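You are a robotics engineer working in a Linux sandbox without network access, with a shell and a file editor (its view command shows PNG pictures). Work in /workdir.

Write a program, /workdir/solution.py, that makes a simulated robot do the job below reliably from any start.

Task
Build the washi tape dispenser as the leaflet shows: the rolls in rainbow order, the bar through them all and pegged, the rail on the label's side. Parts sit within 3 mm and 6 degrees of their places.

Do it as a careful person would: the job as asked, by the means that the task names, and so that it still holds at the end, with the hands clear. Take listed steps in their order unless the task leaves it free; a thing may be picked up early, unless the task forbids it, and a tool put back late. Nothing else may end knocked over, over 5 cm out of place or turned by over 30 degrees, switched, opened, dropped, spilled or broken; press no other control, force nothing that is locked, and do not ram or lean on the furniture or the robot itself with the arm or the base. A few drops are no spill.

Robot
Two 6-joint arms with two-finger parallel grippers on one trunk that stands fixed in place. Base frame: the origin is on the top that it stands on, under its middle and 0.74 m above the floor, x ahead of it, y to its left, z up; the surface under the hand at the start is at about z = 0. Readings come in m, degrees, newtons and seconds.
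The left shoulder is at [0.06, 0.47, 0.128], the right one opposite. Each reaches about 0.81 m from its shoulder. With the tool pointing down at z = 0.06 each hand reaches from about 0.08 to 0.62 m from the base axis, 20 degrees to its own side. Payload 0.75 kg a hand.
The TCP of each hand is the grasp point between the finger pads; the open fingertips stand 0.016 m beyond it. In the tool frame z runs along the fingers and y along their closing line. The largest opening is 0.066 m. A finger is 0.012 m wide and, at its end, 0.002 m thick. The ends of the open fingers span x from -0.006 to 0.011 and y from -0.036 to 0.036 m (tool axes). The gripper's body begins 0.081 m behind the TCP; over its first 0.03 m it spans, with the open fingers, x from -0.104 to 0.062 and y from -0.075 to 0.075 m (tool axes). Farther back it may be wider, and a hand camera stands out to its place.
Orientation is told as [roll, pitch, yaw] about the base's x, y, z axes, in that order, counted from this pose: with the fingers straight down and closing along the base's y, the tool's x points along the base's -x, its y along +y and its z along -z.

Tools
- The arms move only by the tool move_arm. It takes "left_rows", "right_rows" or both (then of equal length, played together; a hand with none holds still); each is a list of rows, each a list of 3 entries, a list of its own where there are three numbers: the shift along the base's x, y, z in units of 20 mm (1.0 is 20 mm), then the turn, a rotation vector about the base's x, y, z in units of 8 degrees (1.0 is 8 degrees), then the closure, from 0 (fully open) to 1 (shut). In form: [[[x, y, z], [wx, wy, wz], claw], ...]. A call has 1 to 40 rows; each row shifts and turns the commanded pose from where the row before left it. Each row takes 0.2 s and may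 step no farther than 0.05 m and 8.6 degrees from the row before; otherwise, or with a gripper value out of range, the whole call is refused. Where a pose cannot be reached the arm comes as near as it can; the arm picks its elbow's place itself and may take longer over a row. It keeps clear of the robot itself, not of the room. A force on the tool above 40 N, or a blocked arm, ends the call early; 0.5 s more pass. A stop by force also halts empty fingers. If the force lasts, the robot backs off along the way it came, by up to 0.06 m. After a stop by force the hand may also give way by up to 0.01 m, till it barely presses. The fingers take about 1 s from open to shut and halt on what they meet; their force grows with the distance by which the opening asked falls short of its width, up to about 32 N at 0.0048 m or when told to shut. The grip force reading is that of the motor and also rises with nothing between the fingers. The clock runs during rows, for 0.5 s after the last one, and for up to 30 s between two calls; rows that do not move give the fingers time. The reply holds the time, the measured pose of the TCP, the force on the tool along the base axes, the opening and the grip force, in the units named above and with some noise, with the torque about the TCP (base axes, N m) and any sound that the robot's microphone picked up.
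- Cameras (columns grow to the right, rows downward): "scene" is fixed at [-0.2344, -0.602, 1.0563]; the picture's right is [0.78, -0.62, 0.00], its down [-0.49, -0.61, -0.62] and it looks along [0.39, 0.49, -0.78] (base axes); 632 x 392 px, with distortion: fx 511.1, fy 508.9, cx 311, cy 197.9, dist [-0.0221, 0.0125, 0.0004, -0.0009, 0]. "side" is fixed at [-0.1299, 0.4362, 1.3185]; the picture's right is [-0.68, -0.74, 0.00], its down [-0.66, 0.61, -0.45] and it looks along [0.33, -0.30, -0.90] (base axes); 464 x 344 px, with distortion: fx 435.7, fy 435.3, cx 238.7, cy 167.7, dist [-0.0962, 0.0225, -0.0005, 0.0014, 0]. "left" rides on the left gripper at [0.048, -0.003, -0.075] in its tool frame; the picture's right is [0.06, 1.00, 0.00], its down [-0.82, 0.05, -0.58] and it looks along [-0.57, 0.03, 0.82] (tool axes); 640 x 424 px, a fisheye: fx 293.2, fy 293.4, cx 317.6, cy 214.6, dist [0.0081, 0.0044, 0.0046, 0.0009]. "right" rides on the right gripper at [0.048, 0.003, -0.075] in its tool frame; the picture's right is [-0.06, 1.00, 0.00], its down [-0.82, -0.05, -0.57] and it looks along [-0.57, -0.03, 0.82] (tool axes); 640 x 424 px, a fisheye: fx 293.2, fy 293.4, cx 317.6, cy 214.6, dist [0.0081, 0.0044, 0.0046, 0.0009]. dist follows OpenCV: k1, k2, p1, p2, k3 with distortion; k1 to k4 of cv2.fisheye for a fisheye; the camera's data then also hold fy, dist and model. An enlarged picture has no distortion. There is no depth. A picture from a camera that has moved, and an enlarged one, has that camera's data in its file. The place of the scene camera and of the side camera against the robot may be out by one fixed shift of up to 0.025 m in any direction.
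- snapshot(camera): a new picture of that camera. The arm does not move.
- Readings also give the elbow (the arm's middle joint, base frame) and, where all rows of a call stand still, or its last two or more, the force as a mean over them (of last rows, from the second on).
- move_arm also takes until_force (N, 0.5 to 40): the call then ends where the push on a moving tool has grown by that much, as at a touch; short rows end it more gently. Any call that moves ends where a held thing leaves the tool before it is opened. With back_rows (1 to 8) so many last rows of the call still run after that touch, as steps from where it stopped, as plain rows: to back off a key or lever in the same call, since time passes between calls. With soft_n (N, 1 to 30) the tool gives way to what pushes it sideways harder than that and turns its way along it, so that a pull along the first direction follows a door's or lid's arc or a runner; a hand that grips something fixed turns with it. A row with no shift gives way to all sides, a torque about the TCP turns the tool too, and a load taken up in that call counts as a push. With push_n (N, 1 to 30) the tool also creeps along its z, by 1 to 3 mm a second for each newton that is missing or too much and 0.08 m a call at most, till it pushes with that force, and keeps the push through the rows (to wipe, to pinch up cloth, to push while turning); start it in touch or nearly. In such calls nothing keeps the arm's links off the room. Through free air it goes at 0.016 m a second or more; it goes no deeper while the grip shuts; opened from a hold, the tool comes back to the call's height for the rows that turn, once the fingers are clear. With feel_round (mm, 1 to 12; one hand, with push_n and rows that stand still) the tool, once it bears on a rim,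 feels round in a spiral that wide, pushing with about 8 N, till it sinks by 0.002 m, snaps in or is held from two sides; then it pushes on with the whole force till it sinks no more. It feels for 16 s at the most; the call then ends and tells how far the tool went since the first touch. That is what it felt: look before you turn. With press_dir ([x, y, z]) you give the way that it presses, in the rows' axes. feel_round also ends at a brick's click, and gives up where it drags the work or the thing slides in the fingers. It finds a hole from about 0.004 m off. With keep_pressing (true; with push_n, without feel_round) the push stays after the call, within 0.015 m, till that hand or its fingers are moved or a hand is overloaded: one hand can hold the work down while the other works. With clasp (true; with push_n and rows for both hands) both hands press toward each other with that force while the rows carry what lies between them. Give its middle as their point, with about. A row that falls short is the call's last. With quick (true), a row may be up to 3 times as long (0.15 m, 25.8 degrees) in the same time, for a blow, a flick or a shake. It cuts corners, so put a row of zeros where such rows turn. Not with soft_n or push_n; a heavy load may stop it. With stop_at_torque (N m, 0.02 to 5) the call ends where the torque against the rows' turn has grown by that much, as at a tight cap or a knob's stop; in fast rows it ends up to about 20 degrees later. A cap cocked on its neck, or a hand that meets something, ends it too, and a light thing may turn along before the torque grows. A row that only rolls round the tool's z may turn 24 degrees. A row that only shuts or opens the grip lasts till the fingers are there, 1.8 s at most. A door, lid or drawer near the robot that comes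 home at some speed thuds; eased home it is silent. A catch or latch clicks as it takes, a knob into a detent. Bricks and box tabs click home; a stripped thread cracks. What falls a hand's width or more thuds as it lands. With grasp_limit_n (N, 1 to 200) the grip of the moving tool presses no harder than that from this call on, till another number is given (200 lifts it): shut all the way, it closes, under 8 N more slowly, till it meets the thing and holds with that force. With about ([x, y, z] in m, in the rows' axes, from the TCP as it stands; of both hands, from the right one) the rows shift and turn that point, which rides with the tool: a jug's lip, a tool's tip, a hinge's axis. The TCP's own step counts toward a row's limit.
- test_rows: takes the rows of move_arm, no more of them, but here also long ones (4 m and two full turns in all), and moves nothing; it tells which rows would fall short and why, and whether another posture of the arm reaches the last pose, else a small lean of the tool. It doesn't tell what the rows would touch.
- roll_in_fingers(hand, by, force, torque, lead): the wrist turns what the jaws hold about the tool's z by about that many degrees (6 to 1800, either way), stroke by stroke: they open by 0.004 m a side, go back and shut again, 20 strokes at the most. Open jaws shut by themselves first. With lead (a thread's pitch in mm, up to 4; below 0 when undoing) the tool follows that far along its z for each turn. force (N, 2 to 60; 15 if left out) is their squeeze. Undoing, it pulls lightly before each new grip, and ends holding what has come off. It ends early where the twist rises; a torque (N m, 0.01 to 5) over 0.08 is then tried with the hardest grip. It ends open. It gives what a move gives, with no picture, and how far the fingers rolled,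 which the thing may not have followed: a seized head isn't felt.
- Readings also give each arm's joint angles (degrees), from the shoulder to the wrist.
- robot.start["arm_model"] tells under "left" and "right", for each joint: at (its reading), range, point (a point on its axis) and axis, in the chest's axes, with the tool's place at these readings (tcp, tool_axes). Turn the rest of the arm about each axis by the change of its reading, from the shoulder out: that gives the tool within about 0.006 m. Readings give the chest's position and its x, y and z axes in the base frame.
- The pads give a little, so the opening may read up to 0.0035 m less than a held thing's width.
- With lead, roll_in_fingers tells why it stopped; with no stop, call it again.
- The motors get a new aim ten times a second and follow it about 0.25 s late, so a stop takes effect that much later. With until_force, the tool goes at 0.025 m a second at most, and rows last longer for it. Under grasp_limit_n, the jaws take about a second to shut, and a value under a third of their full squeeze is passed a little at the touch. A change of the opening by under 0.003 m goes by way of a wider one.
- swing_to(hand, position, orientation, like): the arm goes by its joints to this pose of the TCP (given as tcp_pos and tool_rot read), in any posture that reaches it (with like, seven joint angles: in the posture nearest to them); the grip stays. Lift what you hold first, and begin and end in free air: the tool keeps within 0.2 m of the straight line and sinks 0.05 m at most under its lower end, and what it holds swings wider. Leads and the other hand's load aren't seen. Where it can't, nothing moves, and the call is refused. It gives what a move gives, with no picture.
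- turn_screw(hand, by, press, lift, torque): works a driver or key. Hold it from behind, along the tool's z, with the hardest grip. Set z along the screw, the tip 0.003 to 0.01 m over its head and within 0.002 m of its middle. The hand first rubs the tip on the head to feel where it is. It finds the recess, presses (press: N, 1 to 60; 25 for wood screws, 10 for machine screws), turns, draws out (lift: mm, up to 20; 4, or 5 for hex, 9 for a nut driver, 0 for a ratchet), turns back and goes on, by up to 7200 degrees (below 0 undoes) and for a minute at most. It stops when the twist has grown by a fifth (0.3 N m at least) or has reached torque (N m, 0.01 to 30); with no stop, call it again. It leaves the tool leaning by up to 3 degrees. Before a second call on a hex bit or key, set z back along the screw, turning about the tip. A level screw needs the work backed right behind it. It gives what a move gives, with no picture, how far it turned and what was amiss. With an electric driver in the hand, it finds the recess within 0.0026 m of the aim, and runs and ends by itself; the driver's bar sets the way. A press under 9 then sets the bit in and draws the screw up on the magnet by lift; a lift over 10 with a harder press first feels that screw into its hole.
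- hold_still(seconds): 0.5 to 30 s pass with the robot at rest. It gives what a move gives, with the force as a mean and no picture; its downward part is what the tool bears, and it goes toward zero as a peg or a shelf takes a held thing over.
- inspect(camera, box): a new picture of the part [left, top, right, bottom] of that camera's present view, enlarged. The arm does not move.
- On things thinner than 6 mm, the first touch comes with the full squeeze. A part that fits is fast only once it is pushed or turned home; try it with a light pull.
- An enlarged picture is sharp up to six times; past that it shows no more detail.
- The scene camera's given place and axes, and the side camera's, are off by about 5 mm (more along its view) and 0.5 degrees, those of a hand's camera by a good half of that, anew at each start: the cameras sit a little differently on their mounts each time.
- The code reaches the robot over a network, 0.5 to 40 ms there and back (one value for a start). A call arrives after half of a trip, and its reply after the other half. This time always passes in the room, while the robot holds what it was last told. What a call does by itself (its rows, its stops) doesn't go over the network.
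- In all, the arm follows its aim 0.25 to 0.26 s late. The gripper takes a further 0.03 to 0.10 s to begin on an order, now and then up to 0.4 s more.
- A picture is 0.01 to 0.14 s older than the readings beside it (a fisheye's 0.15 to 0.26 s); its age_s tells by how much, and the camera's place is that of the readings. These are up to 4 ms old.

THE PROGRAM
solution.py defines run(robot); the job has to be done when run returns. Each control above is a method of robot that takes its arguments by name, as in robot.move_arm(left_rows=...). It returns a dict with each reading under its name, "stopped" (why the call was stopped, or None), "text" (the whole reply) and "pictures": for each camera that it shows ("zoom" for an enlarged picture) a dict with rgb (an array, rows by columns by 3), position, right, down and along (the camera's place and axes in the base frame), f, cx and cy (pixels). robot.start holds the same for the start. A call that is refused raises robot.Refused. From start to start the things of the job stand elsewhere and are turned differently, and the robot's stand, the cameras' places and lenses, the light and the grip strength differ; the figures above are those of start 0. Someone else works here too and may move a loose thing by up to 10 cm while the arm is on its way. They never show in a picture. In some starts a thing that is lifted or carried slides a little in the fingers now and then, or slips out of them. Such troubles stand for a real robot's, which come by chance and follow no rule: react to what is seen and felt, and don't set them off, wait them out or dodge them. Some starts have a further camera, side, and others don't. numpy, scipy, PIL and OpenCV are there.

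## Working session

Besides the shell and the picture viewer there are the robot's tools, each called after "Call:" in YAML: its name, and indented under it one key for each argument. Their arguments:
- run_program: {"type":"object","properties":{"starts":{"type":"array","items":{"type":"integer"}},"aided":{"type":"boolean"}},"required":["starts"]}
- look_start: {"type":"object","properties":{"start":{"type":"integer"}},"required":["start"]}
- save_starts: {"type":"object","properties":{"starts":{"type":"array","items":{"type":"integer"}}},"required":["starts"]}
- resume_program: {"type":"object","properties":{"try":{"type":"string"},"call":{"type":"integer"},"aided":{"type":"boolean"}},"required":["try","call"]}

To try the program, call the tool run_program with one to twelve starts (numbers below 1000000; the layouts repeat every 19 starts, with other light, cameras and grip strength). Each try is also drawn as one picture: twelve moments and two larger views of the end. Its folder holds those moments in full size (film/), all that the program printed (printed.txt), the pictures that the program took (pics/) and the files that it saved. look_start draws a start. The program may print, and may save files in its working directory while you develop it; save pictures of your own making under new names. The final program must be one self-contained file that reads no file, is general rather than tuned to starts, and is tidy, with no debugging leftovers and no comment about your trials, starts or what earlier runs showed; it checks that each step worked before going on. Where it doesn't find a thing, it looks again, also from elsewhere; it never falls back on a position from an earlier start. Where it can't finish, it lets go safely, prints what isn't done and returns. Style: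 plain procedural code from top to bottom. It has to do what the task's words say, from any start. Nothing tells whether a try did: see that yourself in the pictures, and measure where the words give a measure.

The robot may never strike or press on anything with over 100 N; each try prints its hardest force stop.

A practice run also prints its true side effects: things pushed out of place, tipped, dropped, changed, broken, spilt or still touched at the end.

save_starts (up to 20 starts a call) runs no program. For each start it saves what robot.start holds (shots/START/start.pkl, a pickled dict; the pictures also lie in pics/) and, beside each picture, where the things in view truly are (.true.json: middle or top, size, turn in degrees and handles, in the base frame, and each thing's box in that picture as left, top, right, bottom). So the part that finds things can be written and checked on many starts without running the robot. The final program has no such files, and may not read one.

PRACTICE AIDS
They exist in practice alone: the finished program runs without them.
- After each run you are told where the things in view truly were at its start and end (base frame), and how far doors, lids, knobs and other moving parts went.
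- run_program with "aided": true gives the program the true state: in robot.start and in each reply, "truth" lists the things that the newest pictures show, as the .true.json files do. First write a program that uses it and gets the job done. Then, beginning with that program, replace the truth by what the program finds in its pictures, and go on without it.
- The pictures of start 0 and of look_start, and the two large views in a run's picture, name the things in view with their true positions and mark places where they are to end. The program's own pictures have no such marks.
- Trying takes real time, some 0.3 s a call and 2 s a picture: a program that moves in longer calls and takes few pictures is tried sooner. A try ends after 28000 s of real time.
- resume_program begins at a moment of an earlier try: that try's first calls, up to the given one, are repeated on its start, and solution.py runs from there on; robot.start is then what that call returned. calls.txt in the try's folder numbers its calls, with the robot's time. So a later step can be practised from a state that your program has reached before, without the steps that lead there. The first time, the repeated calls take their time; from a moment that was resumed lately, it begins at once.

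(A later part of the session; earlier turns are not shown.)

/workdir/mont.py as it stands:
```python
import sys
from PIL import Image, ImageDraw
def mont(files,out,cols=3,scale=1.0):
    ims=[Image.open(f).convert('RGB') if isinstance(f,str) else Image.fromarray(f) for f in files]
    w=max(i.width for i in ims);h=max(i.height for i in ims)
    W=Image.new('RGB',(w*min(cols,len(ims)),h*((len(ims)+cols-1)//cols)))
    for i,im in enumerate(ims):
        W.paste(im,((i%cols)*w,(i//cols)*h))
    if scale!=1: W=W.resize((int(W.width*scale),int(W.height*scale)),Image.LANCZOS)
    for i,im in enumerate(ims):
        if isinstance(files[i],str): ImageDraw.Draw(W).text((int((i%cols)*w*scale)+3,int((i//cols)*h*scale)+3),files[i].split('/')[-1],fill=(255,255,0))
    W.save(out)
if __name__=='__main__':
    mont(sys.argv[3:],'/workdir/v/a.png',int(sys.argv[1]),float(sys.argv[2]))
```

Call:
run_program:
  starts: [19,23,27,28,31,34,35,36]
  aided: true

```text
start 19: the program ran to its end; ended at 22 s after 43 calls; force stops 0; side effects: none; picture: runs/013_start19/film.png
truly, at the start (base frame, m): dispenser base middle [0.404, -0.126, 0.015], turned 51.0 degrees; dotted tape roll middle [0.163, 0.112, 0.029], turned 154.0 degrees; dotted tape roll middle [0.228, 0.248, 0.029], turned 154.0 degrees; dotted tape roll middle [0.119, 0.022, 0.029], turned 154.0 degrees; dotted tape roll middle [0.184, 0.157, 0.029], turned 154.0 degrees; dotted tape roll middle [0.141, 0.067, 0.029], turned 154.0 degrees; dotted tape roll middle [0.206, 0.203, 0.029], turned 154.0 degrees; end cheek middle [0.386, 0.324, 0.035], turned -87.0 degrees; lock peg middle [0.612, 0.285, 0.006], turned -123.0 degrees; end cheek middle [0.389, 0.269, 0.035], turned -87.0 degrees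; lock peg middle [0.4, 0.477, 0.006], turned -46.0 degrees; spindle bar middle [0.128, -0.146, 0.018], turned -94.0 degrees; notched rail middle [0.179, -0.149, 0.016], turned -94.0 degrees; parts holder middle [0.39, 0.249, 0.011], turned -87.0 degrees; bar rest middle [0.153, -0.148, 0.007], turned -94.0 degrees; roll holder middle [0.173, 0.135, 0.007], turned -116.0 degrees
truly, at the end (base frame, m): dispenser base middle [0.404, -0.126, 0.015], turned 51.0 degrees; dotted tape roll middle [0.163, 0.112, 0.029], turned 154.0 degrees; dotted tape roll middle [0.228, 0.248, 0.029], turned 154.0 degrees; dotted tape roll middle [0.119, 0.022, 0.029], turned 154.0 degrees; dotted tape roll middle [0.184, 0.157, 0.029], turned 154.0 degrees; dotted tape roll middle [0.141, 0.067, 0.029], turned 154.0 degrees; dotted tape roll middle [0.206, 0.203, 0.029], turned 154.0 degrees; end cheek middle [0.386, 0.324, 0.035], turned -87.0 degrees; lock peg middle [0.612, 0.285, 0.006], turned -123.0 degrees; end cheek middle [0.389, 0.269, 0.035], turned -87.0 degrees; lock peg middle [0.4, 0.477, 0.006], turned -46.0 degrees; spindle bar middle [0.128, -0.146, 0.018], turned -94.0 degrees; notched rail middle [0.179, -0.149, 0.016], turned -94.0 degrees; parts holder middle [0.39, 0.249, 0.011], turned -87.0 degrees; bar rest middle [0.153, -0.148, 0.007], turned -94.0 degrees; roll holder middle [0.173, 0.135, 0.007], turned -116.0 degrees
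34 34 22 22 22 22 22 22 7 7 19 19 29 29 46 46

start 23: the program ran to its end; ended at 23 s after 43 calls; force stops 0; side effects: none; picture: runs/013_start23/film.png
truly, at the start (base frame, m): dispenser base middle [0.313, -0.224, 0.015], turned -164.0 degrees; dotted tape roll middle [0.178, 0.131, 0.029], turned -166.0 degrees; dotted tape roll middle [0.142, 0.277, 0.029], turned -166.0 degrees; dotted tape roll middle [0.203, 0.034, 0.029], turned -166.0 degrees; dotted tape roll middle [0.166, 0.18, 0.029], turned -166.0 degrees; dotted tape roll middle [0.19, 0.083, 0.029], turned -166.0 degrees; dotted tape roll middle [0.154, 0.228, 0.029], turned -166.0 degrees; end cheek middle [0.291, 0.043, 0.035], turned -86.0 degrees; lock peg middle [0.133, 0.013, 0.006], turned -31.0 degrees; end cheek middle [0.295, -0.012, 0.035], turned -86.0 degrees; lock peg middle [0.152, -0.105, 0.006], turned 71.0 degrees; spindle bar middle [0.213, -0.453, 0.018], turned -58.0 degrees; notched rail middle [0.257, -0.426, 0.016], turned -58.0 degrees; bar rest middle [0.235, -0.439, 0.007], turned -58.0 degrees; leaflet middle [0.587, -0.157, 0.133], turned -85.0 degrees; parts holder middle [0.296, -0.031, 0.011], turned -86.0 degrees
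truly, at the end (base frame, m): dispenser base middle [0.313, -0.224, 0.015], turned -164.0 degrees; dotted tape roll middle [0.178, 0.131, 0.029], turned -166.0 degrees; dotted tape roll middle [0.142, 0.277, 0.029], turned -166.0 degrees; dotted tape roll middle [0.203, 0.034, 0.029], turned -166.0 degrees; dotted tape roll middle [0.166, 0.18, 0.029], turned -166.0 degrees; dotted tape roll middle [0.19, 0.083, 0.029], turned -166.0 degrees; dotted tape roll middle [0.154, 0.228, 0.029], turned -166.0 degrees; end cheek middle [0.291, 0.043, 0.035], turned -86.0 degrees; lock peg middle [0.133, 0.013, 0.006], turned -31.0 degrees; end cheek middle [0.295, -0.012, 0.035], turned -86.0 degrees; lock peg middle [0.152, -0.105, 0.006], turned 71.0 degrees; spindle bar middle [0.213, -0.453, 0.018], turned -58.0 degrees; notched rail middle [0.257, -0.426, 0.016], turned -58.0 degrees; bar rest middle [0.235, -0.439, 0.007], turned -58.0 degrees; roll holder middle [0.171, 0.155, 0.007], turned -76.0 degrees
34 34 22 22 22 22 22 22 7 7 19 19 29 29 46 46

start 27: the program ran to its end; ended at 22 s after 43 calls; force stops 0; side effects: none; picture: runs/013_start27/film.png
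truly, at the start (base frame, m): dispenser base middle [0.144, -0.093, 0.015], turned -179.0 degrees; dotted tape roll middle [0.113, 0.101, 0.029], turned 171.0 degrees; dotted tape roll middle [0.137, 0.249, 0.029], turned 171.0 degrees; dotted tape roll middle [0.097, 0.002, 0.029], turned 171.0 degrees; dotted tape roll middle [0.121, 0.15, 0.029], turned 171.0 degrees; dotted tape roll middle [0.105, 0.051, 0.029], turned 171.0 degrees; dotted tape roll middle [0.129, 0.199, 0.029], turned 171.0 degrees; end cheek middle [0.418, 0.162, 0.035], turned -101.0 degrees; lock peg middle [0.288, 0.416, 0.006], turned -88.0 degrees; end cheek middle [0.408, 0.108, 0.035], turned -101.0 degrees; lock peg middle [0.199, 0.273, 0.006], turned 47.0 degrees; spindle bar middle [0.298, -0.152, 0.018], turned -118.0 degrees; notched rail middle [0.343, -0.176, 0.016], turned -118.0 degrees; parts holder middle [0.404, 0.089, 0.011], turned -101.0 degrees; bar rest middle [0.32, -0.164, 0.007], turned -118.0 degrees; leaflet middle [0.6, -0.02, 0.133], turned -86.0 degrees
truly, at the end (base frame, m): dispenser base middle [0.144, -0.093, 0.015], turned -179.0 degrees; dotted tape roll middle [0.113, 0.101, 0.029], turned 171.0 degrees; dotted tape roll middle [0.137, 0.249, 0.029], turned 171.0 degrees; dotted tape roll middle [0.097, 0.002, 0.029], turned 171.0 degrees; dotted tape roll middle [0.121, 0.15, 0.029], turned 171.0 degrees; dotted tape roll middle [0.105, 0.051, 0.029], turned 171.0 degrees; dotted tape roll middle [0.129, 0.199, 0.029], turned 171.0 degrees; end cheek middle [0.418, 0.162, 0.035], turned -101.0 degrees; lock peg middle [0.288, 0.416, 0.006], turned -88.0 degrees; end cheek middle [0.408, 0.108, 0.035], turned -101.0 degrees; lock peg middle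 [0.199, 0.273, 0.006], turned 47.0 degrees; spindle bar middle [0.298, -0.152, 0.018], turned -118.0 degrees; notched rail middle [0.343, -0.176, 0.016], turned -118.0 degrees; bar rest middle [0.32, -0.164, 0.007], turned -118.0 degrees; roll holder middle [0.116, 0.125, 0.007], turned -99.0 degrees
34 34 22 22 22 22 22 22 7 7 19 19 29 29 46 46

start 28: the program ran to its end; ended at 22 s after 43 calls; force stops 0; side effects: none; picture: runs/013_start28/film.png
truly, at the start (base frame, m): dispenser base middle [0.432, -0.29, 0.015], turned -106.0 degrees; dotted tape roll middle [0.246, 0.064, 0.029], turned 179.0 degrees; dotted tape roll middle [0.249, 0.214, 0.029], turned 179.0 degrees; dotted tape roll middle [0.244, -0.036, 0.029], turned 179.0 degrees; dotted tape roll middle [0.247, 0.114, 0.029], turned 179.0 degrees; dotted tape roll middle [0.245, 0.014, 0.029], turned 179.0 degrees; dotted tape roll middle [0.248, 0.164, 0.029], turned 179.0 degrees; end cheek middle [0.356, 0.177, 0.035], turned -95.0 degrees; lock peg middle [0.113, 0.003, 0.006], turned 98.0 degrees; end cheek middle [0.351, 0.122, 0.035], turned -95.0 degrees; lock peg middle [0.318, -0.237, 0.006], turned -156.0 degrees; spindle bar middle [0.171, -0.261, 0.018], turned -115.0 degrees; notched rail middle [0.218, -0.283, 0.016], turned -115.0 degrees; parts holder middle [0.35, 0.102, 0.011], turned -95.0 degrees; roll holder middle [0.246, 0.089, 0.007], turned -91.0 degrees; bar rest middle [0.195, -0.272, 0.007], turned -115.0 degrees
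truly, at the end (base frame, m): dispenser base middle [0.432, -0.29, 0.015], turned -106.0 degrees; dotted tape roll middle [0.246, 0.064, 0.029], turned 179.0 degrees; dotted tape roll middle [0.249, 0.214, 0.029], turned 179.0 degrees; dotted tape roll middle [0.244, -0.036, 0.029], turned 179.0 degrees; dotted tape roll middle [0.247, 0.114, 0.029], turned 179.0 degrees; dotted tape roll middle [0.245, 0.014, 0.029], turned 179.0 degrees; dotted tape roll middle [0.248, 0.164, 0.029], turned 179.0 degrees; end cheek middle [0.356, 0.177, 0.035], turned -95.0 degrees; lock peg middle [0.113, 0.003, 0.006], turned 98.0 degrees; end cheek middle [0.351, 0.122, 0.035], turned -95.0 degrees; lock peg middle [0.318, -0.237, 0.006], turned -156.0 degrees; spindle bar middle [0.171, -0.261, 0.018], turned -115.0 degrees; notched rail middle [0.218, -0.283, 0.016], turned -115.0 degrees; bar rest middle [0.195, -0.272, 0.007], turned -115.0 degrees; parts holder middle [0.35, 0.102, 0.011], turned -95.0 degrees; roll holder middle [0.246, 0.089, 0.007], turned -91.0 degrees
34 34 22 22 22 22 21 22 7 7 19 19 29 29 46 46

start 31: the program ran to its end; ended at 22 s after 43 calls; force stops 0; side effects: none; picture: runs/013_start31/film.png
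truly, at the start (base frame, m): dispenser base middle [0.23, -0.048, 0.015], turned -8.0 degrees; dotted tape roll middle [0.225, 0.16, 0.029], turned -178.0 degrees; dotted tape roll middle [0.22, 0.31, 0.029], turned -178.0 degrees; dotted tape roll middle [0.228, 0.06, 0.029], turned -178.0 degrees; dotted tape roll middle [0.223, 0.21, 0.029], turned -178.0 degrees; dotted tape roll middle [0.227, 0.11, 0.029], turned -178.0 degrees; dotted tape roll middle [0.222, 0.26, 0.029], turned -178.0 degrees; end cheek middle [0.483, 0.204, 0.035], turned -94.0 degrees; lock peg middle [0.397, 0.187, 0.006], turned 4.0 degrees; end cheek middle [0.479, 0.149, 0.035], turned -94.0 degrees; lock peg middle [0.331, -0.317, 0.006], turned 94.0 degrees; spindle bar middle [0.237, -0.253, 0.018], turned -81.0 degrees; notched rail middle [0.288, -0.245, 0.016], turned -81.0 degrees; roll holder middle [0.223, 0.185, 0.007], turned -88.0 degrees; leaflet middle [0.525, -0.235, 0.133], turned -91.0 degrees; bar rest middle [0.263, -0.249, 0.007], turned -81.0 degrees
truly, at the end (base frame, m): dispenser base middle [0.23, -0.048, 0.015], turned -8.0 degrees; dotted tape roll middle [0.225, 0.16, 0.029], turned -178.0 degrees; dotted tape roll middle [0.22, 0.31, 0.029], turned -178.0 degrees; dotted tape roll middle [0.228, 0.06, 0.029], turned -178.0 degrees; dotted tape roll middle [0.223, 0.21, 0.029], turned -178.0 degrees; dotted tape roll middle [0.227, 0.11, 0.029], turned -178.0 degrees; dotted tape roll middle [0.222, 0.26, 0.029], turned -178.0 degrees; end cheek middle [0.483, 0.204, 0.035], turned -94.0 degrees; lock peg middle [0.397, 0.187, 0.006], turned 4.0 degrees; end cheek middle [0.479, 0.149, 0.035], turned -94.0 degrees; lock peg middle [0.331, -0.317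, 0.006], turned 94.0 degrees; spindle bar middle [0.237, -0.253, 0.018], turned -81.0 degrees; notched rail middle [0.288, -0.245, 0.016], turned -81.0 degrees; bar rest middle [0.263, -0.249, 0.007], turned -81.0 degrees; roll holder middle [0.223, 0.185, 0.007], turned -88.0 degrees; leaflet middle [0.525, -0.235, 0.133], turned -91.0 degrees
34 34 22 22 22 22 22 21 7 7 19 19 29 29 46 46

start 34: the program ran to its end; ended at 23 s after 43 calls; force stops 0; side effects: none; picture: runs/013_start34/film.png
truly, at the start (base frame, m): dispenser base middle [0.341, -0.254, 0.015], turned -119.0 degrees; dotted tape roll middle [0.241, 0.1, 0.029], turned -172.0 degrees; dotted tape roll middle [0.221, 0.249, 0.029], turned -172.0 degrees; dotted tape roll middle [0.254, 0.001, 0.029], turned -172.0 degrees; dotted tape roll middle [0.234, 0.15, 0.029], turned -172.0 degrees; dotted tape roll middle [0.248, 0.051, 0.029], turned -172.0 degrees; dotted tape roll middle [0.227, 0.199, 0.029], turned -172.0 degrees; end cheek middle [0.411, 0.182, 0.035], turned -76.0 degrees; lock peg middle [0.113, 0.1, 0.006], turned 112.0 degrees; end cheek middle [0.424, 0.129, 0.035], turned -76.0 degrees; lock peg middle [0.346, 0.219, 0.006], turned -4.0 degrees; spindle bar middle [0.057, -0.286, 0.018], turned -114.0 degrees; notched rail middle [0.105, -0.307, 0.016], turned -114.0 degrees; parts holder middle [0.429, 0.109, 0.011], turned -76.0 degrees; roll holder middle [0.236, 0.125, 0.007], turned -82.0 degrees; leaflet middle [0.587, -0.24, 0.133], turned -91.0 degrees
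truly, at the end (base frame, m): dispenser base middle [0.341, -0.254, 0.015], turned -119.0 degrees; dotted tape roll middle [0.241, 0.1, 0.029], turned -172.0 degrees; dotted tape roll middle [0.221, 0.249, 0.029], turned -172.0 degrees; dotted tape roll middle [0.254, 0.001, 0.029], turned -172.0 degrees; dotted tape roll middle [0.234, 0.15, 0.029], turned -172.0 degrees; dotted tape roll middle [0.248, 0.051, 0.029], turned -172.0 degrees; dotted tape roll middle [0.227, 0.199, 0.029], turned -172.0 degrees; end cheek middle [0.411, 0.182, 0.035], turned -76.0 degrees; lock peg middle [0.113, 0.1, 0.006], turned 112.0 degrees; end cheek middle [0.424, 0.129, 0.035], turned -76.0 degrees; lock peg middle [0.346, 0.219, 0.006], turned -4.0 degrees; spindle bar middle [0.057, -0.286, 0.018], turned -114.0 degrees; notched rail middle [0.105, -0.307, 0.016], turned -114.0 degrees; bar rest middle [0.081, -0.296, 0.007], turned -114.0 degrees; roll holder middle [0.236, 0.125, 0.007], turned -82.0 degrees; leaflet middle [0.587, -0.24, 0.133], turned -91.0 degrees
34 34 22 22 22 22 22 22 7 7 19 19 29 29 46 46

start 35: the program ran to its end; ended at 22 s after 43 calls; force stops 0; side effects: none; picture: runs/013_start35/film.png
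truly, at the start (base frame, m): dispenser base middle [0.176, 0.01, 0.015], turned 50.0 degrees; dotted tape roll middle [0.235, 0.252, 0.029], turned 28.0 degrees; dotted tape roll middle [0.203, 0.338, 0.03], turned -152.0 degrees; dotted tape roll middle [0.279, 0.159, 0.029], turned 24.0 degrees; dotted tape roll middle [0.222, 0.276, 0.022], turned 97.0 degrees; dotted tape roll middle [0.268, 0.186, 0.022], turned 79.0 degrees; dotted tape roll middle [0.205, 0.312, 0.027], turned 74.0 degrees; end cheek middle [0.408, 0.251, 0.035], turned -120.0 degrees; lock peg middle [0.244, -0.115, 0.014], turned 37.0 degrees; end cheek middle [0.38, 0.204, 0.035], turned -120.0 degrees; lock peg middle [0.3, -0.094, 0.014], turned -8.0 degrees; spindle bar middle [0.088, -0.19, 0.018], turned -119.0 degrees; notched rail middle [0.134, -0.215, 0.016], turned -119.0 degrees; roll holder middle [0.223, 0.277, 0.007], turned -65.0 degrees; parts holder middle [0.371, 0.186, 0.011], turned -120.0 degrees; bar rest middle [0.111, -0.203, 0.007], turned -119.0 degrees
truly, at the end (base frame, m): dispenser base middle [0.176, 0.01, 0.015], turned 50.0 degrees; dotted tape roll middle [0.235, 0.252, 0.029], turned 28.0 degrees; dotted tape roll middle [0.203, 0.338, 0.03], turned -152.0 degrees; dotted tape roll middle [0.279, 0.159, 0.029], turned 24.0 degrees; dotted tape roll middle [0.222, 0.276, 0.022], turned 97.0 degrees; dotted tape roll middle [0.268, 0.186, 0.022], turned 79.0 degrees; dotted tape roll middle [0.205, 0.312, 0.027], turned 74.0 degrees; end cheek middle [0.408, 0.251, 0.035], turned -120.0 degrees; lock peg middle [0.244, -0.115, 0.014], turned 37.0 degrees; end cheek middle [0.38, 0.204, 0.035], turned -120.0 degrees; lock peg middle [0.3, -0.094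, 0.014], turned -8.0 degrees; spindle bar middle [0.088, -0.19, 0.018], turned -119.0 degrees; notched rail middle [0.134, -0.215, 0.016], turned -119.0 degrees; roll holder middle [0.223, 0.277, 0.007], turned -65.0 degrees; parts holder middle [0.371, 0.186, 0.011], turned -120.0 degrees; bar rest middle [0.111, -0.203, 0.007], turned -119.0 degrees
34 34 22 22 22 22 22 22 7 7 19 19 29 29 46 46

start 36: the program ran to its end; ended at 22 s after 43 calls; force stops 0; side effects: none; picture: runs/013_start36/film.png
truly, at the start (base frame, m): dispenser base middle [0.188, -0.088, 0.015], turned -158.0 degrees; dotted tape roll middle [0.281, 0.199, 0.029], turned 158.0 degrees; dotted tape roll middle [0.338, 0.338, 0.029], turned 158.0 degrees; dotted tape roll middle [0.243, 0.107, 0.029], turned 158.0 degrees; dotted tape roll middle [0.3, 0.245, 0.029], turned 158.0 degrees; dotted tape roll middle [0.262, 0.153, 0.029], turned 158.0 degrees; dotted tape roll middle [0.319, 0.292, 0.029], turned 158.0 degrees; end cheek middle [0.517, 0.263, 0.035], turned -121.0 degrees; lock peg middle [0.038, 0.253, 0.006], turned 47.0 degrees; end cheek middle [0.489, 0.216, 0.035], turned -121.0 degrees; lock peg middle [0.269, 0.01, 0.006], turned 47.0 degrees; spindle bar middle [0.171, -0.266, 0.018], turned -109.0 degrees; notched rail middle [0.22, -0.284, 0.016], turned -109.0 degrees; parts holder middle [0.479, 0.199, 0.011], turned -121.0 degrees; roll holder middle [0.29, 0.223, 0.007], turned -112.0 degrees; bar rest middle [0.196, -0.275, 0.007], turned -109.0 degrees
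truly, at the end (base frame, m): dispenser base middle [0.188, -0.088, 0.015], turned -158.0 degrees; dotted tape roll middle [0.281, 0.199, 0.029], turned 158.0 degrees; dotted tape roll middle [0.338, 0.338, 0.029], turned 158.0 degrees; dotted tape roll middle [0.243, 0.107, 0.029], turned 158.0 degrees; dotted tape roll middle [0.3, 0.245, 0.029], turned 158.0 degrees; dotted tape roll middle [0.262, 0.153, 0.029], turned 158.0 degrees; dotted tape roll middle [0.319, 0.292, 0.029], turned 158.0 degrees; end cheek middle [0.517, 0.263, 0.035], turned -121.0 degrees; lock peg middle [0.038, 0.253, 0.006], turned 47.0 degrees; end cheek middle [0.489, 0.216, 0.035], turned -121.0 degrees; lock peg middle [0.269, 0.01, 0.006], turned 47.0 degrees; spindle bar middle [0.171, -0.266, 0.018], turned -109.0 degrees; notched rail middle [0.22, -0.284, 0.016], turned -109.0 degrees; bar rest middle [0.196, -0.275, 0.007], turned -109.0 degrees; roll holder middle [0.29, 0.223, 0.007], turned -112.0 degrees; parts holder middle [0.479, 0.199, 0.011], turned -121.0 degrees
34 34 22 22 22 22 22 22 7 7 19 19 29 29 46 46
```

```bash
cd /workdir; ls runs/013_start35/pics | grep zoom.png | tr '\n' ' '; python3 mont.py 4 0.6 $(ls runs/013_start35/pics/*zoom.png | head -16)
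```

```text
002_zoom.png 003_zoom.png 005_zoom.png 006_zoom.png 009_zoom.png 010_zoom.png 012_zoom.png 013_zoom.png 015_zoom.png 016_zoom.png 019_zoom.png 020_zoom.png 022_zoom.png 023_zoom.png 025_zoom.png 026_zoom.png 030_zoom.png 031_zoom.png 033_zoom.png 034_zoom.png 036_zoom.png 037_zoom.png 039_zoom.png 040_zoom.png 043_zoom.png 044_zoom.png 046_zoom.png 047_zoom.png 
```

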